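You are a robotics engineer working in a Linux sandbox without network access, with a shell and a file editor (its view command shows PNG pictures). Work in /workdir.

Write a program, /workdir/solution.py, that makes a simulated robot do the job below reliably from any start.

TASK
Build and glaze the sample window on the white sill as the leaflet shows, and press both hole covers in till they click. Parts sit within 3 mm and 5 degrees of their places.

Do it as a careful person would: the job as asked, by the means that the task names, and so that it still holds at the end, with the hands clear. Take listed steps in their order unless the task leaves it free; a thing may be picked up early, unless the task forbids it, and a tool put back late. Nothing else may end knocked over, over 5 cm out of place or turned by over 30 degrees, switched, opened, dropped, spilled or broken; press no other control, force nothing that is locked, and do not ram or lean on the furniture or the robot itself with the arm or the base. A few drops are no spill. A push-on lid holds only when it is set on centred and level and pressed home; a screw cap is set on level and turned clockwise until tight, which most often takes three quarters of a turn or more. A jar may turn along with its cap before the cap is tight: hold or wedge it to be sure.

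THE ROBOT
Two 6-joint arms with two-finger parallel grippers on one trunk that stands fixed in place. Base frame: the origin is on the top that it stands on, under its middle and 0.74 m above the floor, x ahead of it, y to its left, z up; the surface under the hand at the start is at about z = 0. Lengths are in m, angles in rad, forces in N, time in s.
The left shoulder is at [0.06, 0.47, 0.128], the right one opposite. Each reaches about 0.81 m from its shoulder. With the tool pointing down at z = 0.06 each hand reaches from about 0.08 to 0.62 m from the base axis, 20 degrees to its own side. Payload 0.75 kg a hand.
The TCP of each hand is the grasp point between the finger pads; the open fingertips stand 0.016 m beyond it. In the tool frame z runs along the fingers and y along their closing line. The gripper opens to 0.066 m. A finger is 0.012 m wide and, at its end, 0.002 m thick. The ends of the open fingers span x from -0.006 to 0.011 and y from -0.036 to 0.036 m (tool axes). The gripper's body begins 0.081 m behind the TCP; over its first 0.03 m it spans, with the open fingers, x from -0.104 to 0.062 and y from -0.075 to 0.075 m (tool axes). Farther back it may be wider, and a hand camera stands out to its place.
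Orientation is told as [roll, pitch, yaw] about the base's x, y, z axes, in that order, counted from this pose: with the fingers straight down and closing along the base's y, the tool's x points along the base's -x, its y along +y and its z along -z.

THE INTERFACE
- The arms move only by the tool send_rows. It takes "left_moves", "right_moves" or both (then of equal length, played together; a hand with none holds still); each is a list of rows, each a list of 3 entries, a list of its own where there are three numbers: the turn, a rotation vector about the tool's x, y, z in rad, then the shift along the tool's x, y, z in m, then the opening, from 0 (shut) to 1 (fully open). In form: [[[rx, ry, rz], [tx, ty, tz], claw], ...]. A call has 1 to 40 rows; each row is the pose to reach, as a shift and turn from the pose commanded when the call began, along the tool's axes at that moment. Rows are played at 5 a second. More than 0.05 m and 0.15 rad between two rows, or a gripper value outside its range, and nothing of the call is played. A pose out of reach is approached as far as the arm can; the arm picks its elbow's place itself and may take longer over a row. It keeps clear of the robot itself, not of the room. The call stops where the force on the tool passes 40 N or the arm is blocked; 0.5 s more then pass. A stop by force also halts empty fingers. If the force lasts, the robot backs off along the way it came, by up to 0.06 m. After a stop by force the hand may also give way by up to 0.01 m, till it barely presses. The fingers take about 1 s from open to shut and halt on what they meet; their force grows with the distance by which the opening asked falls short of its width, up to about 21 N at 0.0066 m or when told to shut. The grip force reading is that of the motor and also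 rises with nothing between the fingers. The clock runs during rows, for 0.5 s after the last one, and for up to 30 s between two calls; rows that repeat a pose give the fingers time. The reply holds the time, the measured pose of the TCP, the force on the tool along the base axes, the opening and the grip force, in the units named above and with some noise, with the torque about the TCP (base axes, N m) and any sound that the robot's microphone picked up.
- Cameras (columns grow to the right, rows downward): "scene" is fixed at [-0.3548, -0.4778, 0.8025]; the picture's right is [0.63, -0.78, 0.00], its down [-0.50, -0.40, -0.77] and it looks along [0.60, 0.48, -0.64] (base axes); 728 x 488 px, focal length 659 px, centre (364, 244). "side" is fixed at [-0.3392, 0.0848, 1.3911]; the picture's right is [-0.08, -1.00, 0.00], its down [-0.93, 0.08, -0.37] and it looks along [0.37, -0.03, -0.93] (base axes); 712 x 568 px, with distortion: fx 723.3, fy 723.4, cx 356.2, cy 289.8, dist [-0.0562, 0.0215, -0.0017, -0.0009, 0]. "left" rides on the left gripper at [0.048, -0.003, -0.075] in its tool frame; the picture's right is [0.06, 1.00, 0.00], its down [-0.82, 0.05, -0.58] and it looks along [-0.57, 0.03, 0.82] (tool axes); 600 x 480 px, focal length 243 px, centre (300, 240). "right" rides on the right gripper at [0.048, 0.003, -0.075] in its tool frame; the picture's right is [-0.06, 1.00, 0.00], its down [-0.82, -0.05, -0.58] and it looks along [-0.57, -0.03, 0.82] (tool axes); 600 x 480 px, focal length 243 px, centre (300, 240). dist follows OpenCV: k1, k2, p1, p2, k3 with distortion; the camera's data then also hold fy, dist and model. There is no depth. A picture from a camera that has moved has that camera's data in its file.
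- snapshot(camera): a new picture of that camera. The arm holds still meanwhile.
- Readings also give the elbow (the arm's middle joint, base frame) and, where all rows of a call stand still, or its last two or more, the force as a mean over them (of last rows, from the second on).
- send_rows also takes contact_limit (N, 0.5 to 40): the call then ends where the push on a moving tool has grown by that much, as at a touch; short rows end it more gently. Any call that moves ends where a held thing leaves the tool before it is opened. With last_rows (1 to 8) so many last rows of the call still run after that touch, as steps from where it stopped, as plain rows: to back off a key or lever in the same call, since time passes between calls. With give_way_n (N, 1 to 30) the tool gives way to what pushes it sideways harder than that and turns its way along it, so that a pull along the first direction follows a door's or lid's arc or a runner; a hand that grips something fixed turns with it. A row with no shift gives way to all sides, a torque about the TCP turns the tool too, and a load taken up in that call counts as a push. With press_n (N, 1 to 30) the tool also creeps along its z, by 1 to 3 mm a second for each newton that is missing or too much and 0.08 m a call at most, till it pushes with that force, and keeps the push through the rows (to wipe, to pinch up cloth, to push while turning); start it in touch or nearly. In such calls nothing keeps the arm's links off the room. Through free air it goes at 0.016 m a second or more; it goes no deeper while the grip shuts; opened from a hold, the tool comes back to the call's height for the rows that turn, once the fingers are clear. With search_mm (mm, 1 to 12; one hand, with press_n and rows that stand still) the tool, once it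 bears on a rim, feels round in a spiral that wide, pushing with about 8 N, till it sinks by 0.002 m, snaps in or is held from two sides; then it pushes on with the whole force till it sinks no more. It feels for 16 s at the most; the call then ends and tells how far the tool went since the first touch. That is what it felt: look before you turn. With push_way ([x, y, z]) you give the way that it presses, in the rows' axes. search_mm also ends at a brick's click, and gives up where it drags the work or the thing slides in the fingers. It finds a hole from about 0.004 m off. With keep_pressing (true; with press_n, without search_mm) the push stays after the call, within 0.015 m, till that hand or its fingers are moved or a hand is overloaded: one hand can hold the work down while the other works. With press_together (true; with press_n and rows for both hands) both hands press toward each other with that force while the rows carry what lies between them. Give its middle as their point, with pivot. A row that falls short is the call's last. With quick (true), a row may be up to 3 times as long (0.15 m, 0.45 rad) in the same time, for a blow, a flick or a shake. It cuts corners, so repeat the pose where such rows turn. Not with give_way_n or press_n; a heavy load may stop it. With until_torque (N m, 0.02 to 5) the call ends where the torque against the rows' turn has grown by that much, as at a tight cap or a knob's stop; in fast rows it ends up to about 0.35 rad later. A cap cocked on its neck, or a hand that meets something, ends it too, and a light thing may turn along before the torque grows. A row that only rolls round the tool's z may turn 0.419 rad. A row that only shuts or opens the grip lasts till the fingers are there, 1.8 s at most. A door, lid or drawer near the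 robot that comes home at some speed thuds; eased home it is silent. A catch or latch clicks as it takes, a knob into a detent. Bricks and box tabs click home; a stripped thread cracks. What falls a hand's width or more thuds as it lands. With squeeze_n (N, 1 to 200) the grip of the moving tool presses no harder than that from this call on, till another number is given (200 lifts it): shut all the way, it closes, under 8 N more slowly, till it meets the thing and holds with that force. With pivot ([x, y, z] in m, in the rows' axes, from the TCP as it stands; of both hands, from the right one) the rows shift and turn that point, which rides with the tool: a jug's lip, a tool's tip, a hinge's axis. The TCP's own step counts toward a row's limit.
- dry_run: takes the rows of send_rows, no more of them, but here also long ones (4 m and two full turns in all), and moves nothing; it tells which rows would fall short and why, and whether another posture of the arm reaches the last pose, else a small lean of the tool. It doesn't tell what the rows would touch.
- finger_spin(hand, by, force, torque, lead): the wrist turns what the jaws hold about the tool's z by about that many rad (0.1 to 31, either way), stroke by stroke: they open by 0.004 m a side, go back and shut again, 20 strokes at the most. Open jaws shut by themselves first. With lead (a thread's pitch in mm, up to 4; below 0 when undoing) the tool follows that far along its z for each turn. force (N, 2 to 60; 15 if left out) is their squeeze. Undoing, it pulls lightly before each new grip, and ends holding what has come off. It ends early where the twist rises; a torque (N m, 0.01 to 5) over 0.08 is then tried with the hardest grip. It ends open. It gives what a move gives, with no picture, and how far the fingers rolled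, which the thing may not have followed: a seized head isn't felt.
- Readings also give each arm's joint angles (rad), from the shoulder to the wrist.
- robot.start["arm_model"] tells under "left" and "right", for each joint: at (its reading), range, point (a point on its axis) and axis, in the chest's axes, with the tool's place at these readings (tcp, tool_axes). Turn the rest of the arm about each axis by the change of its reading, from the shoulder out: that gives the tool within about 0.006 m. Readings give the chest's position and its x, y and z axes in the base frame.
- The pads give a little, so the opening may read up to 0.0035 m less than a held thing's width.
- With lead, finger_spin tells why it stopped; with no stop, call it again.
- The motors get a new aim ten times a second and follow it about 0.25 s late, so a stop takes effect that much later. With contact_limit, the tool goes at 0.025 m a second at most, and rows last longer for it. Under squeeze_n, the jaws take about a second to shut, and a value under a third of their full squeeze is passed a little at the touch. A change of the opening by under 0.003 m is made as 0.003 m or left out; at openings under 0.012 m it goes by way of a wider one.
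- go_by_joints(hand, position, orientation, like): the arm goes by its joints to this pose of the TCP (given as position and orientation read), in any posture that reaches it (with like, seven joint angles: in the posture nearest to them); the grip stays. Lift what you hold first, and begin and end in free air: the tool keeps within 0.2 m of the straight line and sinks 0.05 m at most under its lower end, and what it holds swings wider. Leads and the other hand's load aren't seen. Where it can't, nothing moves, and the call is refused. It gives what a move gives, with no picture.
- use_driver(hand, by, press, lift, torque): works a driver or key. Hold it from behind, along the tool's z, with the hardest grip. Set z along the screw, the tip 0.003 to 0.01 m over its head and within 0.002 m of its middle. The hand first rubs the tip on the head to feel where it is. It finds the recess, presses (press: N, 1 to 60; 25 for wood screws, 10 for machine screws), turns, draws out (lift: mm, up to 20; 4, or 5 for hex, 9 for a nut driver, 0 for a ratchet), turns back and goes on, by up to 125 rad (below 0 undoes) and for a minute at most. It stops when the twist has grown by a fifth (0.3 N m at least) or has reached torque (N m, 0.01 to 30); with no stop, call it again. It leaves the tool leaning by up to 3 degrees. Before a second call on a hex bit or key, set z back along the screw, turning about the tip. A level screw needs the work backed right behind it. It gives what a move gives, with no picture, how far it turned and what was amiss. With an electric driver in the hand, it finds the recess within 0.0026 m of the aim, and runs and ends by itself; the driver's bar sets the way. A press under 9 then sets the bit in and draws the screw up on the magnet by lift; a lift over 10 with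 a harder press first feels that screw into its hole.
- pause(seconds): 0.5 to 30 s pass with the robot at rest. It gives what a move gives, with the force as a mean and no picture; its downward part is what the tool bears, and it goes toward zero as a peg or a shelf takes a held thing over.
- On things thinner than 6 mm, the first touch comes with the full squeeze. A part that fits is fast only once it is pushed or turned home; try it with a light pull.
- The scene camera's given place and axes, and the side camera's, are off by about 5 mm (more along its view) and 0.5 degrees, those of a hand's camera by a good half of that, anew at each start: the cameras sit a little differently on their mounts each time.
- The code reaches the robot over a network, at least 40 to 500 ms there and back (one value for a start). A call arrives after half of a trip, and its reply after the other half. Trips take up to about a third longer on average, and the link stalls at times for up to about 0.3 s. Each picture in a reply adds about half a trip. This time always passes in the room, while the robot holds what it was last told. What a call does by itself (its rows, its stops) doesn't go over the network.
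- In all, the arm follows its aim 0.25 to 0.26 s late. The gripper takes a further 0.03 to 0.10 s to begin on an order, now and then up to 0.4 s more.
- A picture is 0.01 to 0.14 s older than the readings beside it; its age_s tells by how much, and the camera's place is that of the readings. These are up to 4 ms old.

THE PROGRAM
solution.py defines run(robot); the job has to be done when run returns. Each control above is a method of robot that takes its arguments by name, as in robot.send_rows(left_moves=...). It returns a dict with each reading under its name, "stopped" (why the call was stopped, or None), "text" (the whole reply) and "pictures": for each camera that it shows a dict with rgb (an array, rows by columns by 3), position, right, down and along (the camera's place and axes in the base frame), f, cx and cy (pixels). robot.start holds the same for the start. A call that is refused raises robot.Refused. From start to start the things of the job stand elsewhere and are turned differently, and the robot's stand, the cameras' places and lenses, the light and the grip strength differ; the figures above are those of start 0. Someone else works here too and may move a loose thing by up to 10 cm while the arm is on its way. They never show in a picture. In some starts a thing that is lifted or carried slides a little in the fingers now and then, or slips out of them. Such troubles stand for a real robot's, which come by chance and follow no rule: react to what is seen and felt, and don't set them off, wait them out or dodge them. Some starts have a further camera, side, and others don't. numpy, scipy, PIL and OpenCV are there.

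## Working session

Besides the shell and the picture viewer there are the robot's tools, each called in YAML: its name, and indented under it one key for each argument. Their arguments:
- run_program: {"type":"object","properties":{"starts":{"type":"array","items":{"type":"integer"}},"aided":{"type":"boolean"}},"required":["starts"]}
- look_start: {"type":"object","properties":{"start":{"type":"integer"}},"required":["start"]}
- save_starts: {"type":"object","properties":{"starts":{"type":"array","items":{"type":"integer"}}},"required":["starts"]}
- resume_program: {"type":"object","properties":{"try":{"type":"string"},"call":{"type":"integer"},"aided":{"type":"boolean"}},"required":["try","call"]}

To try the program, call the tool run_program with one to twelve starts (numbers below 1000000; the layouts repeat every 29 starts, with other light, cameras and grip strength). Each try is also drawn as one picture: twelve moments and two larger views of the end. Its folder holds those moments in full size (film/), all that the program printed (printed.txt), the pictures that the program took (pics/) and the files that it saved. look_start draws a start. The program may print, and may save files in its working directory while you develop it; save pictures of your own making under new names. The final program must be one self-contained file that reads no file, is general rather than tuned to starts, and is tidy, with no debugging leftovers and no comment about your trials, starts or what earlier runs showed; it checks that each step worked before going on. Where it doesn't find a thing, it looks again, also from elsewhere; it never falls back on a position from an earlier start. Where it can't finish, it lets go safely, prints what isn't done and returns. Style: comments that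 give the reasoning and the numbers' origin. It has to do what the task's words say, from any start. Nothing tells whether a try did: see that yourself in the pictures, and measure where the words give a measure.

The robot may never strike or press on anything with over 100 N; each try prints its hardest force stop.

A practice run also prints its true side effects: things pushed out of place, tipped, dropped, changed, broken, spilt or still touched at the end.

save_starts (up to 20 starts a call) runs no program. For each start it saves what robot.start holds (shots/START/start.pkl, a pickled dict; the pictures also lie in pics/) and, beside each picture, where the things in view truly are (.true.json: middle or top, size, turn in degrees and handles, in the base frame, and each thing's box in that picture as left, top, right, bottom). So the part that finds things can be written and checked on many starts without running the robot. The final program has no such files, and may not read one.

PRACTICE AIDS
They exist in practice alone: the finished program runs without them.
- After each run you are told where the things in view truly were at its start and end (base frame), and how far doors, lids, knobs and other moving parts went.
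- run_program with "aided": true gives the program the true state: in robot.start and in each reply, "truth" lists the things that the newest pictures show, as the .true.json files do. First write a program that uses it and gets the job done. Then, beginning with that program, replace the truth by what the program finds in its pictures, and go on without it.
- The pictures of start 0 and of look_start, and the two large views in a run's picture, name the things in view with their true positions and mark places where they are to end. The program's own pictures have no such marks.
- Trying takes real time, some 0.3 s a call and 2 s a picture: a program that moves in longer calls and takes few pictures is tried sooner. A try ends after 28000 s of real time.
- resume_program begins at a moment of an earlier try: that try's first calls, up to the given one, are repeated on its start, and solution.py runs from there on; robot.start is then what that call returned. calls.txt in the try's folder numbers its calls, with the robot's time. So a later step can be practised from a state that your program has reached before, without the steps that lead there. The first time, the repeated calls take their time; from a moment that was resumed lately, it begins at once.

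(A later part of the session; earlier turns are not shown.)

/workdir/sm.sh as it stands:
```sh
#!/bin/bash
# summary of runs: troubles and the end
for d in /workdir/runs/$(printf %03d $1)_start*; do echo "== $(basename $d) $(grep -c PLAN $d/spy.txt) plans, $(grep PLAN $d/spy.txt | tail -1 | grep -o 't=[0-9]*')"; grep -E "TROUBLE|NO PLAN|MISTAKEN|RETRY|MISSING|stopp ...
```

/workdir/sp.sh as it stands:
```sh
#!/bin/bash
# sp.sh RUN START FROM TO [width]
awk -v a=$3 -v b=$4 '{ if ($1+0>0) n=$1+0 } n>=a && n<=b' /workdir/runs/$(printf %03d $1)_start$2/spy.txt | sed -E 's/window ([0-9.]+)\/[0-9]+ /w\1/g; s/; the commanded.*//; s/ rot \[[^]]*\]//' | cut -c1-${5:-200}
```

```bash
cd /workdir && cat src/90_hands.py
```

```text
# ---------------------------------------------------------------------------
# Taking, carrying and seating parts
# ---------------------------------------------------------------------------

def offset(pose, goal):
    """By how much pose misses goal: the shift of its origin and the turn, in the base's axes."""
    return np.r_[pose[:3, 3] - goal[:3, 3], to_twist(pose @ inverse(goal))[3:]]


def between_pads(in_hand, grasp):
    """The part's pose in the tool once the pads have centred it and turned it square to them."""
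    twist = to_twist(shift(*-PAD) @ in_hand @ grasp @ shift(*PAD)) * [1, 0, 1, 0, 1, 0]
    return shift(*PAD) @ from_twist(twist) @ shift(*-PAD) @ inverse(grasp)


def leaning(end, along, height, tilt):
    """A pane's pose over its seat, with the lower corner at that end (1 or -1) moved along
    toward its groove and up by height, and the other corner raised by tilt."""
    corner = shift(end * PANE_HALF * MM)
    return corner @ shift(end * along, 0, height) @ turn(1, end * tilt) @ inverse(corner)


class Insertion:
    """Lowers a held part into its place, looking again at each stage: the arm's errors change
    with its posture, and the part may slide in the fingers at any time."""

    def __init__(self, hands, arm, seat, place):
        self.hands, self.arm, self.seat, self.place = hands, arm, seat, place
        self.thing, self.entry = arm.holding, place.entry
        self.rim = apply(seat, [0, 0, self.entry])
        self.aim = seat     # the seat as this arm has to aim for it
        heights = self.entry + np.array([0.03, 0.02, 0.013])
        self.hover = max(heights[in_range(arm.solve(self.tool(shift(z=heights))))], default=heights[-1])
        hands.room.travel(arm, arm.solve(self.tool(shift(z=self.hover))))
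        poses = [shift(z=self.hover / 2), np.eye(4)] + (self.hook()[:1] if self.thing.shape in PANES else [])
        self.watched = place.watched and hands.room.watch(arm, self.rim, seat, self.tool(np.array(poses)))
        self.look()

    def tool(self, pose):
        """The tool's pose that has the part at this pose over its seat."""
        return self.aim @ pose @ inverse(self.thing.in_hand)

    def miss(self):
        return offset(self.arm.pose() @ self.thing.in_hand, self.aim)

    def look(self, guided=False):
        headroom = max(self.miss()[2], 0) + 3 * MM
        self.aim = inverse(self.hands.see_held(self.arm, self.rim, self.watched, headroom, guided)) @ self.seat

    def is_in(self, height, guided=False):
        """Whether no corner is further than height from where it belongs: a part that has
        caught on a rim swings between the pads, and its other side sinks on."""
        self.look(guided)
        corners, miss = self.thing.shape.corners, self.miss()
        proud = apply(self.arm.pose() @ self.thing.in_hand, corners) - apply(self.aim, corners)
        return proud[:, 2].max() < height and norm(miss[:2]) < 5 * MM and norm(miss[3:5]) < 6 * DEG

    def hook(self):
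        """A pane has 1.8 mm of play along its length and no chamfer to guide it. So one corner goes
        in first, 4 mm short of its groove's bottom, and moves up to that before the other follows.
        It leans the way that keeps the joints further from their stops."""
        def ease(poses):
            joints = self.arm.solve(self.tool(np.array(poses)))
            return np.nan_to_num(np.minimum(joints - JOINT_LOW, JOINT_HIGH - joints), nan=-1).min()

        steps = ((-2.3, 5, 6), (-2.3, -8, 6), (1.5, -8, 6), (1.5, -13, 0))
        return max(([leaning(end, along * MM, self.entry + up * MM, tilt * DEG) for along, up, tilt in steps]
                    for end in (-1, 1)), key=ease)

    def attempt(self, aside):
        """Tells whether the part went all the way down, aimed that far aside."""
        arm, room, entry = self.arm, self.hands.room, self.entry

        def move(pose, **options):
            self.hands.move(arm, shift(*aside) @ self.tool(pose), **options)

        # A part that has slid may ask the fingers into the window, or the elbow to go straight.
        intrusion = room.intrusion(self.seat @ inverse(self.thing.in_hand), arm.gap)
        elbow = arm.solve(self.tool(shift(z=entry + 0.013)))[2]
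        if intrusion > 3.5 * MM or not elbow > JOINT_LOW[2] - 0.05:
            raise Trouble(f'the {self.place.name} has shifted too far in the fingers')
        move(shift(z=entry + 0.013))
        self.look()
        depth = min(entry, 0.008)       # well past the chamfers, which are 2 to 5 mm high
        if self.thing.shape in PANES:
            for n, pose in enumerate(self.hook()):
                move(pose, pace=0.004, free=n == 0)
        else:
            move(shift(z=entry + 0.003))
            stopped = arm.stir(shift(*aside) @ self.tool(shift(z=entry - depth - 0.5 * MM)), 0.8 * MM)
            if stopped:
                raise Trouble(stopped)
        if not self.is_in(entry - 0.45 * depth):
            return False
        guided = entry > 0.02
        if guided:
            move(shift(z=0.016), pace=0.008, free=False)
            self.look(guided)
        move(shift(z=-0.002), pace=0.005, free=False)
        if self.is_in(2 * MM, guided):
            return True
        # Pushed with 10 N and this near, it is past every rim; a clear pane's height shows no better.
        move(shift(z=-0.005), pace=0.005, free=False)
        return self.is_in(min(9 * MM, 0.55 * entry), guided)

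    def draw_back(self):
        rise = min(self.entry + 0.02, self.hover) - self.miss()[2]
        self.hands.move(self.arm, shift(z=rise) @ self.arm.pose())
        self.look()


class Hands:
    def __init__(self, room, jig, places):
        self.room, self.jig, self.places = room, jig, places

    def move(self, arm, goal, **options):
        stopped = arm.glide(goal, **options)
        if stopped:
            raise Trouble(stopped)

    def see_loose(self, view, thing, slack):
        """Correct a resting part's pose from a close picture."""
        sights, blockers = [(view, view.pose)], self.opaque(thing)
        reaches = (12, 8, 6, 4, 3, 2) if slack > 3 * MM else (6, 4, 3, 2)
        steps = np.array([[0, 0], [1, 0], [-1, 0], [0, 1], [0, -1]]) * slack
        fit = best_fit((resting_fit(thing.shape, shift(*step) @ thing.pose, sights, slack, reaches, blockers)
                        for step in steps), 0.65)
        if fit.merit < 0.45:
            thing.lose()
            raise Trouble(f'the {thing.shape.name} is not where it was')
        thing.pose, thing.clearness = fit.pose, fit.merit

    def was_mistaken(self, view, thing):
        """From afar a part's quarter turns look much alike, and so do a stile and the mullion.
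        Tells whether this close picture has put such a mistake right."""
        shape, pose, sights, blockers = thing.shape, thing.pose, [(view, view.pose)], self.opaque(thing)
        if shape in (*PANES, RAIL):
            return False
        # Only a part that was once lost may have tumbled.
        turns = CUBE_TURNS if thing.last_seen is not None else turn(2, np.arange(4) * np.pi / 2)
        floor = (pose - grounded(shape, pose))[2, 3]
        starts = [shift(z=floor) @ grounded(shape, start)
                  for start in pose @ shift(*shape.middle) @ turns @ shift(*-shape.middle)]
        rivals = [other for other in self.room.things if shape is STILE and other.shape is MULLION]
        fits = ((who, resting_fit(who.shape, start, sights, 4 * MM, (9, 6, 4, 3, 2), blockers))
                for who in [thing] + rivals if not who.fixed for start in starts)
        # The mullion's shape earns at most 0.8 of a stile's on a stile, and on the mullion no less
        # than that one even where the second groove hardly shows against something white.
        (who, fit), worth = best_of(fits, lambda pair: pair[1].worth * (1 if pair[0] is thing else 1.15))
        # Fits of one pose differ by 2 in 100 and a sample or two; the likest wrong one, a stile
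        # on its head, loses 7 in 100.
        if worth < 1.04 * resting_fit(shape, pose, sights, 2 * MM, (3, 2), blockers).worth + 2:
            return False
        thing.pose, who.pose = who.pose, fit.pose
        return True

    def see_window(self, view, near):
        """The correction that brings this picture's arm into line with the sill, near that point."""
        room = self.room
        built = joined([(JIG, np.eye(4))] + [(p.shape, p.pose) for p in self.places if p.thing])
        blockers = [(a.holding.shape, a.pose() @ a.holding.in_hand) for a in room.arms if a.holding]
        blockers += self.opaque(*[thing for thing in room.things if thing.fixed])
        fit = fit_edges(built, self.jig.pose, [(view, view.pose)], shift(*near),
                        [3 * MM, 3 * MM, 2 * MM, 0.01, 0.01, 0.01], (8, 6, 4, 3, 2), blockers)
        return self.jig.pose @ inverse(fit.pose) if fit.merit > 0.4 else np.eye(4)

    def sights(self, arm, near, watched):
        """New pictures with their cameras' poses, brought into line with the sill near that point.
        A watching hand sees what the working one can't: how far a long part, which that one's
        camera sees end on, sticks out each way."""
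        views = [arm.look()] + [self.room.other(arm).look() for _ in range(watched)]
        for view in views:
            view.blockers = [self.room.hand(self.room.other(view.arm))]
        return [(view, view.pose if near is None else self.see_window(view, near) @ view.pose) for view in views]

    def opaque(self, *but):
        return [(shape, pose) for shape, pose in self.room.blockers(*but) if shape not in PANES]

    def see_held(self, arm, near=None, watched=False, headroom=1.0, guided=False):
        """Correct the pose of a part in the hand, where it may have slid down by up to headroom,
        been pushed up or, unless it is guided, swung between the pads. Tells the correction for
        the arm near that point of the window."""
        thing, sights = arm.holding, self.sights(arm, near, watched)
        tool, blockers = sights[0][1] @ inverse(arm.mount), self.opaque(thing)
        pads = tool @ shift(*PAD)
        pads = pads @ turn(1, np.arctan2(-pads[2, 0], -pads[2, 2]))     # z as nearly down as the pads allow
        square = inverse(pads) @ tool @ between_pads(thing.in_hand, thing.grasp)
        # One camera's depth is 2 mm unsure, and must not pass for a slide to the side.
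        sigma = np.array([(2 if watched else 0.7) * MM, 0.5 * MM, 2 * MM, 0.007, 0.04, 0.01])

        def fits(slides, swings):
            for slide, swing in itertools.product(slides, swings):
                start = pads @ shift(z=slide * MM) @ turn(1, swing * DEG) @ square
                yield fit_edges(thing.shape, start, sights, pads, sigma, (10, 7, 5, 3, 2), blockers)

        def change(fit):
            """In units of what the edges can't tell from no change: 1.5 mm and 2 degrees."""
            moved = to_twist(inverse(pads) @ fit.pose @ inverse(square))
            return max(norm(moved[:3]) / (1.5 * MM), abs(moved[4]) / (2 * DEG)), moved[2]

        def merit(fit):
            """A slide is rare, so it has to fit clearly better; and the pads must still be on the part."""
            size, down = change(fit)
            if down > headroom or box_distance(apply(inverse(fit.pose), pads[None, :3, 3]), thing.shape.bulk) > 9 * MM:
                return 0
            return fit.merit - 0.1 * ramp(size, 1, 3)

        # The camera rides with the part. So if its edges show where they did, and about as
        # clearly, it hasn't moved; a wider search could only mistake the background for it.
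        fit = fit_edges(thing.shape, pads @ square, sights, pads, sigma * [1, 1, 0.5, 1, 0.4, 1], (4, 3, 2), blockers)
        if fit.merit < max(0.8 * thing.clearness, 0.45) or change(fit)[0] > 1:
            fit, score = best_of(itertools.chain([fit], fits((0, 5, 10, 15, 20, -5, -10), [0])), merit,
                                 max(0.95 * thing.clearness, 0.75))
            if score < 0.75 * thing.clearness and not guided:
                fit, score = best_of([fit, *fits((0, 7, 14, -7, -15), (-6, 6, -13, 13, -22, 22))], merit)
            if score < 0.38:
                raise Trouble(f'the {thing.shape.name} does not show in the hand as it should')
        thing.clearness = (thing.clearness + fit.merit) / 2
        thing.in_hand = inverse(tool) @ fit.pose
        return sights[0][1] @ inverse(sights[0][0].pose)

    def take(self, carry):
        """Tells whether the part was taken; it isn't if it stands otherwise than the plan supposed."""
        room, arm, thing = self.room, carry.arm, carry.thing
        thing.pose = carry.start
        room.park(room.other(arm))
        arm.opening = carry.width + SPARE
        room.travel(arm, arm.solve(thing.pose @ carry.grasp @ shift(z=-BACK_OFF)))
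        view = arm.look()
        self.see_loose(view, thing, 6 * MM)
        if self.was_mistaken(view, thing):
            return False
        if thing.shape is COVER and abs(thing.pose[2, 2]) > 0.9:    # round, so its turn means nothing
            thing.pose = shift(*(thing.pose - carry.start)[:3, 3]) @ carry.start
        moved = offset(thing.pose, carry.start)
        if norm(moved[:3]) > 8 * MM or norm(moved[3:]) > 8 * DEG:
            return False
        try:
            self.close_on(carry)
        except Trouble:
            arm.grip(carry.width + SPARE)
            arm.glide(arm.pose() @ shift(z=-BACK_OFF))
            raise
        arm.holding, thing.grasp = thing, carry.grasp
        thing.in_hand = between_pads(inverse(arm.pose()) @ thing.pose, carry.grasp)
        self.move(arm, shift(z=carry.rise) @ arm.pose())
        return True

    def close_on(self, carry):
        arm, thing, tool = carry.arm, carry.thing, carry.thing.pose @ carry.grasp
        for back in (0.024, 0.01, 0, 0, 0, 0):
            self.move(arm, tool @ shift(z=-back))
            # A stretched arm may overshoot, and a block leaves the fingertips only 1.5 mm over the sill.
            if back == 0 and (np.abs(offset(arm.pose(), tool)[:3]) < np.array([2.5, 2.5, 1.8]) * MM).all():
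                break
        self.see_loose(arm.look(), thing, 2 * MM)
        arm.grip(0)
        # The pads give by up to 3.5 mm.
        if not -3.7 * MM < arm.gap - carry.width < 1.5 * MM:
            thing.lose()
            raise Trouble(f'the fingers did not close on the {thing.shape.name}')

    def shove(self, thing):
        """For a part that no grasp suits. It is looked for afresh in any case, since it may
        also lie otherwise than it seemed to."""
        room, plan = self.room, thing.shape not in PANES and plan_shove(self.room, thing)
        try:
            if not plan:
                raise Trouble('no hand can bring it to its place')
            arm, tools = plan
            thing.failed.append((arm, tools[0]))    # if another shove is needed, this one was no good
            room.park(room.other(arm))
            arm.grip(0)
            room.travel(arm, arm.solve(tools[0]))
            for tool in tools:
                self.move(arm, tool, pace=0.006)
            thing.pose = shift(*(tools[-1] - tools[0])[:3, 3]) @ thing.pose
        finally:
            thing.lose()

    def let_go(self, arm, spare):
        thing = arm.holding
        thing.pose = arm.pose() @ thing.in_hand
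        arm.grip(arm.gap + MM + spare)
        arm.holding = thing.in_hand = None
        self.move(arm, arm.pose() @ shift(z=-BACK_OFF), pace=0.008)

    def set_down(self, arm, pose):
        thing, heights = arm.holding, np.array([0.035, 0.018, 0.008, -0.001])
        tools = shift(z=heights) @ pose @ inverse(thing.in_hand)
        self.room.travel(arm, arm.solve(tools[0]))
        watched = thing.shape in PANES and self.room.watch(arm, apply(pose, thing.shape.middle), pose, tools)
        try:
            self.see_held(arm, watched=watched)
        except Trouble:
            # If it has slid, it meets the table early, which only pushes it back up.
            thing.in_hand = inverse(thing.grasp)
        for height in heights[1:]:
            stopped = arm.glide(shift(z=height) @ pose @ inverse(thing.in_hand), pace=0.007, free=height > 0)
            if stopped and self.room.lowest(arm, arm.pose()) > 0.015:
                raise Trouble(stopped)
            if stopped:
                break
        self.let_go(arm, SPARE)
        thing.pose = grounded(thing.shape, pose)
        self.see_loose(arm.look(), thing, 4 * MM)

    def seat(self, arm, seat, place):
        thing, insertion = arm.holding, Insertion(self, arm, seat, place)
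        # The pads centre the part along their closing line. Across that the picture may be off by
        # more than the chamfers take up (2 mm), so further tries aim to either side.
        along, heard = arm.pose()[:3, 1] * [1, 1, 0], self.room.link.clicks
        for across, on in ((0, 0), (0, 0), (1.5, 0), (-1.5, 0), (0, 1.3), (0, -1.3), (3, 0), (-3, 0)):
            is_in = insertion.attempt((across * np.cross(along, Z) + on * along) * MM)
            if is_in or (thing.shape is COVER and self.room.link.clicks > heard):
                self.let_go(arm, place.spare)
                return self.check_seated(arm, thing, seat, place, insertion.watched)
            insertion.draw_back()
        raise Trouble(f'the {place.name} does not go in')

    def check_seated(self, arm, thing, seat, place, watched):
        sights = self.sights(arm, apply(seat, [0, 0, place.entry]), watched)
        frame = shift(*apply(seat, thing.shape.middle))
        fits = (fit_edges(thing.shape, shift(z=up * MM) @ seat, sights, frame,
                          [1.2 * MM, 1.2 * MM, 2 * MM, 0.01, 0.01, 0.01], (8, 6, 4, 3, 2), self.opaque(thing))
                for up in (0, 4, 8))
        # It was felt to be down, so a higher pose has to fit clearly better.
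        fit = best_of(fits, lambda some: some.merit - 0.08 * ramp(offset(some.pose, seat)[2], 2 * MM, 4 * MM), 0.7)[0]
        miss = offset(fit.pose, seat)
        if fit.merit < 0.4:
            thing.lose()
            raise Trouble(f'the {place.name} does not show in its place')
        thing.pose = fit.pose
        # What is down in its seat can't be far aside, so 2 mm of that are granted to the camera.
        if miss[2] > 2.7 * MM or norm(miss[:2]) > 4.5 * MM or norm(miss[3:5]) > 4 * DEG:
            raise Trouble(f'the {place.name} does not sit right')
        thing.pose = seat

    def press(self, arm, place, heard):
        """Push a cover home with the shut fingertips, a little harder each time, till there have
        been more clicks than heard. The soft arm presses with about 2 N for each millimetre
        that it is aimed too deep, but a slanting hand with less than half of that."""
        room, top = self.room, apply(self.jig.pose @ place.pose, [0, 0, COVER_TOP * MM])
        for attempt in range(3):
            if room.link.clicks > heard:
                return
            if attempt or arm.pose()[2, 2] > -np.cos(30 * DEG):
                arm = min(room.arms, key=lambda some: norm(some.shoulder - top))
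                room.park(room.other(arm))
                if not room.look_at(arm, top, 0.16 + 0.02 * attempt, but=room.things):
                    continue
            arm.grip(0)
            aim = apply(inverse(self.see_window(arm.look(), top)), top)
            tool = shift(*(aim - apply(arm.pose(), TIPS))) @ arm.pose()
            for height in (0.018, 0.007):
                self.move(arm, shift(z=height) @ tool)
            for depth in np.arange(0.002, 0.033, 0.003):
                if arm.glide(shift(z=-depth) @ tool, pace=0.005, free=False) or room.link.clicks > heard:
                    break
            self.move(arm, shift(z=0.035) @ tool)
        if room.link.clicks == heard:
            raise Trouble('it does not click')

    def fit_cover(self, arm, seat, place):
        """Once a cover has clicked it is home, whatever goes wrong after that. It must not be
        pulled at again, since the rail would come up with it."""
        link, thing, heard = self.room.link, arm.holding, self.room.link.clicks
        try:
            self.seat(arm, seat, place)
            self.press(arm, place, heard)
        except Trouble:
            if link.clicks == heard:
                raise
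            if arm.holding:
                self.let_go(arm, place.spare)
        thing.pose = seat

    def recover(self, arm):
        """After a step went wrong: end with the hand empty."""
        thing = arm.holding
        if thing and arm.gap < 3 * MM:
            thing.pose = arm.pose() @ thing.in_hand
            thing.lose()
            arm.holding = thing.in_hand = None
        elif thing:
            pose = resting_place(self.room, arm)
            if pose is None:
                raise Hopeless(f'there is no room to set the {thing.shape.name} down')
            self.set_down(arm, pose)
```

```bash
cd /workdir && ./sm.sh 41 220 10
```

```text
== 041_start110 18 plans, t=859
73 RETRY left spigot [0.2 -0.8 17.3 0.5 0.3 -0.7]
103 RETRY middle spigot [0.7 0.0 18.5 0.2 -0.2 -0.2]
132 RETRY right spigot [0.8 0.1 17.9 -0.6 -0.3 0.2]
163 RETRY setting block 1 [2.3 -1.3 5.8 -0.4 -0.3 -0.0]
210 RETRY setting block 2 [0.4 -0.7 4.3 0.1 0.1 -0.0]
515 RETRY left hole cover [2.2 -2.7 6.0 -1.0 -0.8 -0.1]
== 041_start111 18 plans, t=797
244 TROUBLE the setting block is not where it was
== 041_start112 19 plans, t=877
408 TROUBLE the setting block 4 has shifted too far in the fingers
674 TROUBLE the hole cover is not where it was
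== 041_start113 17 plans, t=712
172 TROUBLE the setting block is not where it was
194 RETRY setting block 3 [2.6 -0.3 4.9 -0.5 -4.4 0.4]
== 041_start114 19 plans, t=801
240 TROUBLE the setting block is not where it was
306 RETRY setting block 4 [2.9 -1.2 5.7 -0.5 -0.4 0.4]
467 TROUBLE the blue pane does not sit right
== 041_start115 19 plans, t=847
195 TROUBLE the setting block is not where it was
295 RETRY setting block 3 [2.4 -1.6 4.8 -0.2 -0.2 0.1]
487 TROUBLE the blue pane does not show in the hand as it should
== 041_start116 17 plans, t=731
488 RETRY left hole cover [1.9 -4.3 6.7 -1.1 -0.9 0.5]
== 041_start117 16 plans, t=690
== 041_start118 16 plans, t=796
73 RETRY left spigot [0.8 1.3 19.0 -0.0 -0.2 -0.2]
80 RETRY left spigot [-0.3 1.3 19.3 0.5 -0.0 -0.2]
265 RETRY left stile [0.6 -0.4 22.6 -0.2 -0.4 0.0]
== 041_start119 19 plans, t=694
  66 r to [ 103. -120.  167.] heard=thud stopped in row 14 (right hand): the held thing left the tool; the commanded pose is now the measured one
66 TROUBLE stopped in row 14 (right hand): the held thing left the tool; the commanded pose is now the measured one
152 RETRY right spigot [1.3 -0.1 19.2 0.3 0.3 -0.5]
== 041_start120 18 plans, t=767
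584 RETRY head rail [-0.2 0.4 9.5 -0.7 -0.2 -0.1]
== 041_start121 18 plans, t=758
193 RETRY setting block 2 [2.2 -1.2 6.0 -0.5 1.0 -0.1]
397 TROUBLE the blue pane has shifted too far in the fingers
```

```bash
cd /workdir && ./sp.sh 41 114 440 500 230; echo ==========; ./sp.sh 41 115 460 520 230
```

```text
  440 l to [244. -18. 245.]  
  442 r to [119. -75. 204.]  
  444 held w0.90[-0.7 -0.4 -1.0] w0.68[1.4 -0.3 -0.2] blue p 0.89/370 [0.4 -0.3 0.7 0.3 0.6 -0.1] slid [0.5 0.6 0.6] AT [4.5 4.1 131.6 1.3 -0.4 1.0] TRUE [  4   3 128] t1
  445 l dz -17.3 miss [-0.4 -0.6 -1.3] Fz 2  
  447 held w0.91[-1.7 -0.5 -1.4] w0.68[1.3 -0.3 -0.1] blue p 0.85/365 [0.0 -0.4 0.0 0.5 -0.1 -0.1] slid [0.0 0.0 -0.1] AT [0.2 -0.6 113.4 -0.2 0.1 -0.1] TRUE [ -1  -1 110] t0
  448 l dz 0.8 miss [0.8 0.3 0.3] Fz 2  
  449 l dz -13.3 miss [0.9 1.4 -0.5] Fz 3  
  450 l dz 0.5 miss [-0.6 0.1 0.5] Fz 1  
  451 l dz -13.3 miss [0.5 1.6 0.7] Fz -8  
  453 held w0.91[-1.0 -0.3 -1.1] w0.69[-0.0 0.2 1.0] blue p 0.70/316 [-0.7 0.0 0.2 -0.2 0.3 -0.1] slid [-0.6 0.3 0.3] AT [1.1 2.5 88.4 0.2 -0.9 -0.2] TRUE [ 0  3 85] t1
  454 l dz -72.4 miss [0.0 0.7 1.6] Fz 3  
  456 held w0.83[-0.8 0.8 -0.1] w0.68[1.0 0.1 0.4] blue p 0.64/199 [1.5 -0.1 -7.7 0.4 -0.1 -0.0] slid [2.0 1.8 -0.1] AT [-0.9 1.4 14.3 0.0 0.5 -0.0] TRUE [ 0  1 15] t1
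  457 l dz -16.3 miss [0.6 0.4 2.2] Fz 5  
  459 held w0.78[-0.1 0.3 -0.2] w0.71[0.9 0.2 0.0] blue p 0.65/168 [-0.1 -0.3 -1.3 0.1 1.3 0.0] slid [-0.4 -1.3 1.3] AT [0.5 1.7 1.6 0.9 -0.5 -0.1] TRUE [1 0 0] t0
  460 l dz -6.6 miss [0.9 -1.0 6.3] Fz 9  
  462 held w0.76[-0.0 0.3 -0.2] w0.70[1.0 0.2 -0.1] blue p 0.65/207 [0.0 -0.2 -2.2 0.2 0.5 0.1] slid [-0.6 -2.1 0.5] AT [0.9 -0.5 3.5 -0.2 -0.3 0.2] TRUE [ 1 -1  0] t0
  464 grip 18.5 -> 18.6 moved [1.1 0.3 0.1] 
  465 l dz 42.9 miss [-0.0 0.7 3.6] Fz -6  
  467 seated w0.69[0.2 0.6 0.0] w0.61[0.7 0.2 0.1] blue p 0.65/166 [-0.3 -0.0 -0.3 0.0 0.2 0.2] 
467 TROUBLE the blue pane does not sit right
467 PLAN blue pane right from [241. -20.  96.] tilt -0/-0 w 6 pad [0.0 0.0 62.0] cost 0.0 direct (0s, t=622)
  468 l to [341. 448. 290.]  
  469 r to [243. -14. 169.]  
  470 _loose blue p 0.71/144 [0.7 0.5 -0.1 0.0 0.2 -0.0] 
  471 r dz -26.5 miss [0.7 0.1 1.1] Fz 5  
  472 r dz -15.1 miss [0.0 -0.3 0.4] Fz 4  
  473 r dz -10.4 miss [-0.7 -0.1 1.5] Fz 4  
  474 _loose blue p 0.76/221 [0.2 -0.0 -2.3 0.1 -0.2 0.1] 
  476 grip 0.0 -> 5.5 moved [0.2 -0.5 0.1] 
  477 r dz 111.3 miss [0.8 -0.6 -3.3] Fz -10  
  478 r to [241. -17. 255.]  
  479 l to [145.  68. 199.]  
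  481 held w0.77[-0.1 -0.3 0.4] w0.81[0.6 1.5 -0.5] blue p 0.71/365 [-0.2 -0.1 0.9 0.1 0.1 0.0] slid [-0.2 0.9 0.1] AT [0.2 0.9 135.3 0.3 -0.0 -0.0] TRUE [  0  -1 135] t0
  482 r dz -21.0 miss [0.1 0.2 -0.9] Fz 6  
  484 held w0.79[-0.3 -0.9 -0.1] w0.81[0.5 1.5 -0.5] blue p 0.71/358 [1.0 -0.1 0.1 0.0 -0.4 -0.1] slid [1.0 0.1 -0.4] AT [0.1 0.3 113.8 0.1 0.1 0.3] TRUE [  0  -1 113] t0
  485 r dz 0.4 miss [0.6 -1.1 -0.2] Fz 5  
  486 r dz -12.8 miss [0.7 -0.1 0.2] Fz 4  
  487 r dz -0.2 miss [-0.6 0.6 1.0] Fz 4  
  488 r dz -13.9 miss [-0.5 -0.8 1.7] Fz -9  
  490 held w0.73[-0.0 -0.8 0.3] w0.75[-0.2 1.8 0.2] blue p 0.71/359 [-0.5 -0.1 0.0 -0.0 0.5 0.0] slid [-0.5 0.0 0.5] AT [-0.9 -2.5 89.5 -0.1 -0.2 -0.3] TRUE [-1 -4 90] t0
  491 r dz -73.5 miss [-1.2 -0.0 1.2] Fz 3  
  493 held w0.71[0.8 -0.2 0.5] w0.80[0.2 1.4 -0.6] blue p 0.80/260 [0.8 0.0 -0.6 -0.1 0.0 0.0] slid [0.8 -0.6 0.0] AT [-1.6 -1.2 17.7 0.5 -0.2 0.1] TRUE [-1 -2 17] t1
  494 r dz -19.7 miss [-0.1 -0.8 2.6] Fz 5  
  496 held w0.72[0.7 -0.6 0.1] w0.83[0.4 1.1 -0.5] blue p 0.83/228 [-0.0 -0.1 -0.1 -0.1 0.3 0.2] slid [-0.0 -0.1 0.3] AT [0.0 -1.1 1.1 -0.4 -0.0 -0.3] TRUE [ 1 -1  0] t0
  498 grip 18.5 -> 18.6 moved [0.1 0.0 0.1] 
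  499 r dz 45.0 miss [-0.6 -0.7 3.4] Fz -6  
==========
  461 seated w0.67[-0.1 -0.2 0.4] w0.69[1.3 0.0 2.5] green  0.68/149 [0.3 -0.0 0.0 -0.0 0.0 0.1] 
  truth [0.291, 0.159, 0.092] yaw -90.0 tilt 0 [0.043, 0.141]
461 PLAN blue pane left from [386. 412.  55.] tilt 15/15 w 6 pad [0.0 0.0 62.0] cost 0.2 direct (0s, t=566)
  462 r to [ 347. -454.  291.]  
  463 l to [388. 427. 126.]  
  464 _loose blue p 0.86/178 [-0.6 1.0 -0.5 0.1 0.4 -0.1] 
  465 l dz -26.9 miss [-2.1 0.7 -2.2] Fz 4  
  466 l dz -11.3 miss [-1.6 -0.2 -0.3] Fz 4  
  467 l dz -9.4 miss [-0.9 -0.5 -1.0] Fz 4  
  468 _loose blue p 0.81/218 [-0.2 0.4 0.3 0.4 -0.0 0.1] 
  470 grip 0.0 -> 5.5 moved [-0.0 0.2 -0.3] 
  471 l dz 35.0 miss [0.8 0.7 0.1] Fz -8  
  472 l to [305.  -9. 241.]  
  473 r to [180. -46. 234.]  
  475 held w0.65[0.3 -1.3 0.8] w0.63[-2.6 -1.5 3.5] blue p 0.61/273 [0.7 0.1 1.1 -0.1 0.6 0.4] slid [1.0 -0.1 0.5] AT [11.2 6.2 129.1 0.3 -1.1 -0.9] TRUE [13  4 94] t3
  476 l dz -14.8 miss [9.3 2.9 2.1] Fz -2  
  478 held w0.61[-0.1 -0.6 0.7] w0.58[-0.9 1.4 1.3] blue p 0.54/226 [2.3 -0.5 -3.1 -0.0 -0.1 0.7] slid [-2.2 16.9 -0.1] AT [10.7 0.0 99.7 -0.0 -1.0 -0.5] TRUE [12  1 82] t4
  479 l dz 14.5 miss [5.5 2.1 -0.8] Fz 4  
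  480 l dz -12.2 miss [3.6 0.9 2.9] Fz 4  
  481 l dz -2.9 miss [1.4 -0.1 -0.7] Fz 4  
  482 l dz -12.2 miss [0.8 -1.8 4.7] Fz -6  
  484 held w0.59[-1.2 -0.5 1.5] w0.65[-1.4 0.8 2.0] blue p 0.52/184 [-1.0 -0.8 2.2 -0.1 -2.1 0.2] slid [-6.1 16.1 -2.1] AT [1.6 3.9 74.9 1.5 0.9 0.9] TRUE [ 5  2 74] t6
  485 l dz -59.0 miss [5.5 -0.6 6.6] Fz 3  
  487 held w0.52[0.9 0.8 1.1] w0.62[-0.7 0.7 1.5] blue p 0.41/124 [-1.8 0.1 -2.2 -0.1 0.1 0.3] 
487 TROUBLE the blue pane does not show in the hand as it should
  truth [0.297, -0.018, 0.114] yaw -99.0 tilt 5 [0.064, 0.165]
  488 l to [372. -35. 149.]  
  490 r to [ 435. -112.  159.]  
  492 held blue p 0.77/306 [-0.4 0.0 1.9 -0.1 1.0 -0.0] slid [-1.0 1.7 1.0]
  493 l dz -24.2 miss [-1.4 0.0 -7.7] Fz -4  
  494 l dz -2.3 miss [-1.1 1.4 -2.6] Fz -1  
  495 l dz -6.4 miss [-0.9 1.3 1.9] Fz 2  
  497 grip 20.5 -> 20.7 moved [0.1 -0.0 0.2] 
  498 l dz 43.3 miss [-0.2 -0.9 8.8] Fz -2  
  499 _loose blue p 0.85/126 [-0.1 0.5 0.8 0.0 0.0 0.1] 
499 PLAN blue pane right from [390. -29.  50.] tilt -8/-8 w 6 pad [0.0 0.0 62.0] cost 0.0 direct (0s, t=657)
  500 l to [339. 449. 288.]  
  501 r to [388. -29. 130.]  
  502 _loose blue p 0.78/182 [-1.3 -1.1 0.6 -0.0 -0.5 0.0] 
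  503 r dz -32.1 miss [-0.1 -0.2 1.3] Fz 4  
  504 r dz -15.2 miss [0.3 -0.8 -1.8] Fz 3  
  505 r dz -8.1 miss [1.1 -0.6 0.5] Fz 4  
  506 _loose blue p 0.92/250 [-0.2 -0.6 0.4 0.2 -0.0 0.1] 
  508 grip 0.0 -> 5.5 moved [-0.6 -0.3 0.2] 
  509 r dz 35.0 miss [0.5 -0.9 -2.3] Fz -8  
  510 r to [294. -15. 242.]  
  511 l to [179.  40. 196.]  
  513 held w0.88[0.4 -0.1 -1.0] w0.76[0.7 0.7 -0.8] blue p 0.85/324 [-2.8 0.2 2.4 -0.5 0.2 0.1] slid [-2.8 0.2 0.2] AT [-0.9 5.6 129.1 -0.8 0.5 0.1] TRUE [  0   6 126] t1
  514 r dz -14.8 miss [1.1 -0.3 0.7] Fz 5  
  516 held w0.89[0.9 -0.1 -0.8] w0.75[0.7 0.6 -1.0] blue p 0.83/311 [-0.0 0.0 2.1 -0.3 0.2 0.1] slid [0.3 2.1 0.2] AT [0.6 -0.5 112.7 -0.1 -0.4 -0.1] TRUE [  1  -1 111] t0
  517 r dz 1.5 miss [-0.9 -1.5 0.1] Fz 3  
  518 r dz -13.1 miss [-0.8 -0.2 -0.1] Fz 3  
  519 r dz 0.1 miss [-0.9 -0.7 -1.3] Fz 2  
  520 r dz -11.6 miss [0.3 0.6 1.0] Fz -7  
```

```bash
cd /workdir && ls runs/041_start115 | head -50; ls runs/041_start115 | grep -E "^o4[6-9]"; cat spy.py
```

```text
calls.txt
film
film.png
log.pkl
o059.jpg
o063.jpg
o068.jpg
o070.jpg
o073.jpg
o075.jpg
o079.jpg
o081.jpg
o085.jpg
o090.jpg
o092.jpg
o095.jpg
o097.jpg
o101.jpg
o104.jpg
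o108.jpg
o113.jpg
o115.jpg
o118.jpg
o120.jpg
o124.jpg
o145.jpg
o149.jpg
o154.jpg
o156.jpg
o159.jpg
o161.jpg
o165.jpg
o173.jpg
o177.jpg
o182.jpg
o184.jpg
o187.jpg
o189.jpg
o193.jpg
o195.jpg
o281.jpg
o285.jpg
o290.jpg
o292.jpg
o295.jpg
o297.jpg
o299.jpg
o302.jpg
o304.jpg
o308.jpg
o460.jpg
o461.jpg
o464.jpg
o468.jpg
o474.jpg
o475.jpg
o477.jpg
o478.jpg
o483.jpg
o484.jpg
o486.jpg
o487.jpg
o491.jpg
o492.jpg
o499.jpg
# development prints and overlays, patched in from outside
import dev, full, numpy as np, cv2, time, sys
from full import *
S=np.array([1e3]*3+[1/DEG]*3); G={'pics':True,'quiet':0}
def f1(v): return '['+' '.join('%.1f'%x for x in v)+']'
def P(*a): print(*a,file=G['f'],flush=True)
def wrap(cls,name):
    old=getattr(cls,name)
    def deco(f): setattr(cls,name,lambda *a,**k:f(old,*a,**k))
    return deco
def install(robot,job):
    G['robot']=robot; G['job']=job; G['f']=open('spy.txt','w'); G['t0']=time.time()
    N=lambda:G['robot'].n
    @wrap(Arm,'glide')
    def _(old,s,goal,*a,**k):
        point=s.holding.in_hand[:3,3] if s.holding else PAD; z=apply(s.pose(),point)[2]; r=old(s,goal,*a,**k)
        P('  %d %s dz %.1f miss %s rot %s Fz %.0f %s %s'%(N(),s.side[0],(apply(goal,point)[2]-z)*1e3,f1((apply(s.pose(),point)-apply(goal,point))*1e3),f1(to_twist(s.pose()@inverse(goal))[3:]/DEG),s.reading('contact_force')[2],sound(s),r or '')); return r
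    @wrap(Arm,'stir')
    def _(old,s,goal,*a,**k):
        point=s.holding.in_hand[:3,3]; r=old(s,goal,*a,**k)
        P('  %d %s stir miss %s Fz %.0f %s %s'%(N(),s.side[0],f1((apply(s.pose(),point)-apply(goal,point))*1e3),s.reading('contact_force')[2],sound(s),r or '')); return r
    @wrap(Insertion,'draw_back')
    def _(old,s): P(N(),'RETRY',s.place.name,f1(s.miss()*S)); return old(s)
    @wrap(Room,'intrusion')
    def _(old,s,*a):
        r=old(s,*a)
        if r>0 and G['job'].room.arms[0].holding!=G['job'].room.arms[1].holding: P(N(),'INTRUSION %.1f'%(r*1e3))
        return r
    @wrap(Arm,'follow')
    def _(old,s,path,*a,**k):
        r=old(s,path,*a,**k); P('  %d %s to %s %s %s'%(N(),s.side[0],(s.pose()[:3,3]*1e3).round(),sound(s),r or '')); return r
    @wrap(Arm,'grip')
    def _(old,s,*a,**k):
        p=apply(s.pose(),PAD); r=old(s,*a,**k); P('  %d grip %.1f -> %.1f moved %s %s'%(N(),s.opening*1e3,s.gap*1e3,f1((apply(s.pose(),PAD)-p)*1e3),sound(s))); return r
    @wrap(Arm,'look')
    def _(old,s):
        v=old(s); v.n=N(); return v
    @wrap(full,'fit_edges')
    def _(old,shape,pose,sights,frame,*a,**k):
        r=old(shape,pose,sights,frame,*a,**k)
        if not G['quiet']:
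            d=G.setdefault('fits',{}); key=shape.name+(str(sights[0][0].n) if shape.name=='window' else '')
            if key not in d or r.merit>d[key][0].merit: d[key]=(r,shape,pose,sights,frame,a[2] if len(a)>2 else ())
        return r
    def flush(tag,extra=''):
        ims={}; out=[]
        for r,shape,pose,sights,frame,bl in G.pop('fits',{}).values():
            out.append('%s %.2f/%.0f %s'%(shape.name[:6],r.support,r.found,f1((to_twist(inverse(frame)@r.pose@inverse(pose)@frame)*S)[:3 if shape.name=='window' else 6])))
            for v,c in sights:
                if hasattr(v,'n') and G['pics']: ims[v.n]=dev.draw(vars(full),v,c,shape,r.pose,ims.get(v.n),sc=2,blockers=bl,col=(0,255,255) if shape.name=='window' else (255,0,255))
        for n,im in ims.items(): cv2.imwrite('o%03d.jpg'%n,im,[1,80])
        P('  %d %s'%(N(),tag),' '.join(out),extra)
    for name in('see_loose','check_seated'):
        @wrap(Hands,name)
        def _(old,s,*a,name=name,**k):
            G.pop('fits',0)
            try: return old(s,*a,**k)
            finally: flush(name[-6:])
    @wrap(Hands,'see_held')
    def _(old,s,arm,near=None,*a,**k):
        G.pop('fits',0); x=''; before=arm.holding.in_hand
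        try:
            r=old(s,arm,near,*a,**k); x='slid %s'%f1((to_twist(shift(*-PAD)@arm.holding.in_hand@inverse(before)@shift(*PAD))*S)[[0,2,4]])
            if near is not None and G.get('seat') is not None: x+=' AT '+f1(offset(r@arm.pose()@arm.holding.in_hand,G['seat'])*S)+true_at(arm.holding)
            return r
        finally: flush('held',x)
    @wrap(Hands,'was_mistaken')
    def _(old,s,view,thing):
        G['quiet']+=1; was=thing.pose
        try: r=old(s,view,thing)
        finally: G['quiet']-=1
        if r: P(N(),'MISTAKEN',thing.shape.name,'' if thing.pose is None else f1(offset(thing.pose,was)*S))
        return r
    @wrap(Hands,'seat')
    def _(old,s,arm,seat,place): G['seat']=seat; return old(s,arm,seat,place)
    for cls,name in((Survey,'search'),(Survey,'refit_leaflet'),(Calibration,'see_sill')):
        @wrap(cls,name)
        def _(old,s,*a,name=name,**k):
            G['quiet']+=1; was=[t for t in job.room.things if t.pose is None]; t0=time.time()
            try: r=old(s,*a,**k)
            finally: G['quiet']-=1
            if name=='search': P(N(),'search %d views %.0fs:'%(len(a[0]),time.time()-t0),'; '.join('%s %s'%(t.shape.name[:7],'MISSING' if t.pose is None else '%s up%.1f'%((t.middle()*1e3).round().astype(int),t.pose[2,2])) for t in was))
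            if name=='see_sill' and not r: P(N(),'sill not seen')
            return r
    @wrap(Finder,'find_fallen')
    def _(old,s,t):
        G['quiet']+=1; t0=time.time(); was=t.pose
        try: old(s,t)
        finally: G['quiet']-=1
        P(N(),'fallen %.0fs'%(time.time()-t0),'same' if t.pose is was else '%s tilt %.0f'%((t.middle()*1e3).round(),np.arccos(t.pose[2,2])/DEG)); tell(t.shape,True)
    @wrap(Job,'plan')
    def _(old,s,place,own):
        t0=time.time(); c=old(s,place,own)
        if not c: P(N(),'NO PLAN',place.name,'(%.0fs)'%(time.time()-t0)); return c
        tl=lambda p:np.sign(c.grasp[2,0])*np.arccos(-(p@c.grasp)[2,2].clip(-1,1))/DEG
        P(N(),'PLAN',place.name,c.arm.side,'from',(c.thing.middle()*1e3).round(),'tilt %.0f/%.0f w %.0f pad %s cost %.1f'%(tl(c.start),tl(c.pose),c.width*1e3,f1(apply(c.grasp,PAD)*1e3),c.cost),'direct' if c.place else (c.pose[:2,3]*1e3).round(),'(%.0fs, t=%.0f)'%(time.time()-t0,time.time()-G['t0'])); return c
    @wrap(Job,'step')
    def _(old,s,place):
        if G.get('save',1): dev.save(s,'s%03d.pkl'%N(),full)
        try: return old(s,place)
        except Trouble as e: P(N(),'TROUBLE',e); tell(place.shape,True); raise
        except Exception as e:
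            import traceback; P(N(),'TROUBLE!',repr(e),'' if isinstance(e,Hopeless) else traceback.format_exc()); raise
        finally:
            if place.thing: tell(place.shape,False,place)
def sound(arm):
    r=arm.link.readings; return 'heard=%s'%r['heard'] if r.get('heard') else ''
def tell(shape,all_,place=None):
    for t in G['robot'].truth or []:
        if getattr(full,dev.NAMES.get(t['name'],'STAND')) is shape and ((t['tilt']>1 if all_ else norm(t['centre']-place.thing.middle())<.02)):
            P('  truth',t['centre'],'yaw',t['yaw'],'tilt',t['tilt'],t['foot_top_z'])

def true_at(thing):
    T=G['robot'].truth
    if not T: return ''
    job=G['job']; seat=apply(G['seat'],thing.shape.middle); c=[t for t in T if getattr(full,dev.NAMES.get(t['name'],'STAND')) is thing.shape]
    for t in T:
        if t['name']=='frame spigot' and abs(t['centre'][2]-.043)<.0011:
            for pl in job.places[:3]:
                d=t['centre']-apply(job.survey.jig.pose@pl.pose,SPIGOT.middle)
                if norm(d)<.015: G.setdefault('bias',{})[pl.name]=d*[1,1,0]
    if not c: return ''
    now=apply(job.room.arms[job.room.arms[1].holding is thing].pose()@thing.in_hand,thing.shape.middle); t=min(c,key=lambda t:norm(t['centre']-now))
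    b=np.mean(list(G['bias'].values()),0) if G.get('bias') else 0
    return ' TRUE %s t%d'%(((t['centre']-seat-b)*1e3).round().astype(int),t['tilt'])
```

```bash
cd /workdir && python -c "
import cv2,numpy as np
ims=[cv2.resize(cv2.imread('runs/041_start115/o%d.jpg'%n),(800,640)) for n in (474,475,477,478,486,487)]
cv2.imwrite('v/m.png',np.vstack([np.hstack(ims[i:i+2]) for i in (0,2,4)]))"
```

```text
(no output)
```

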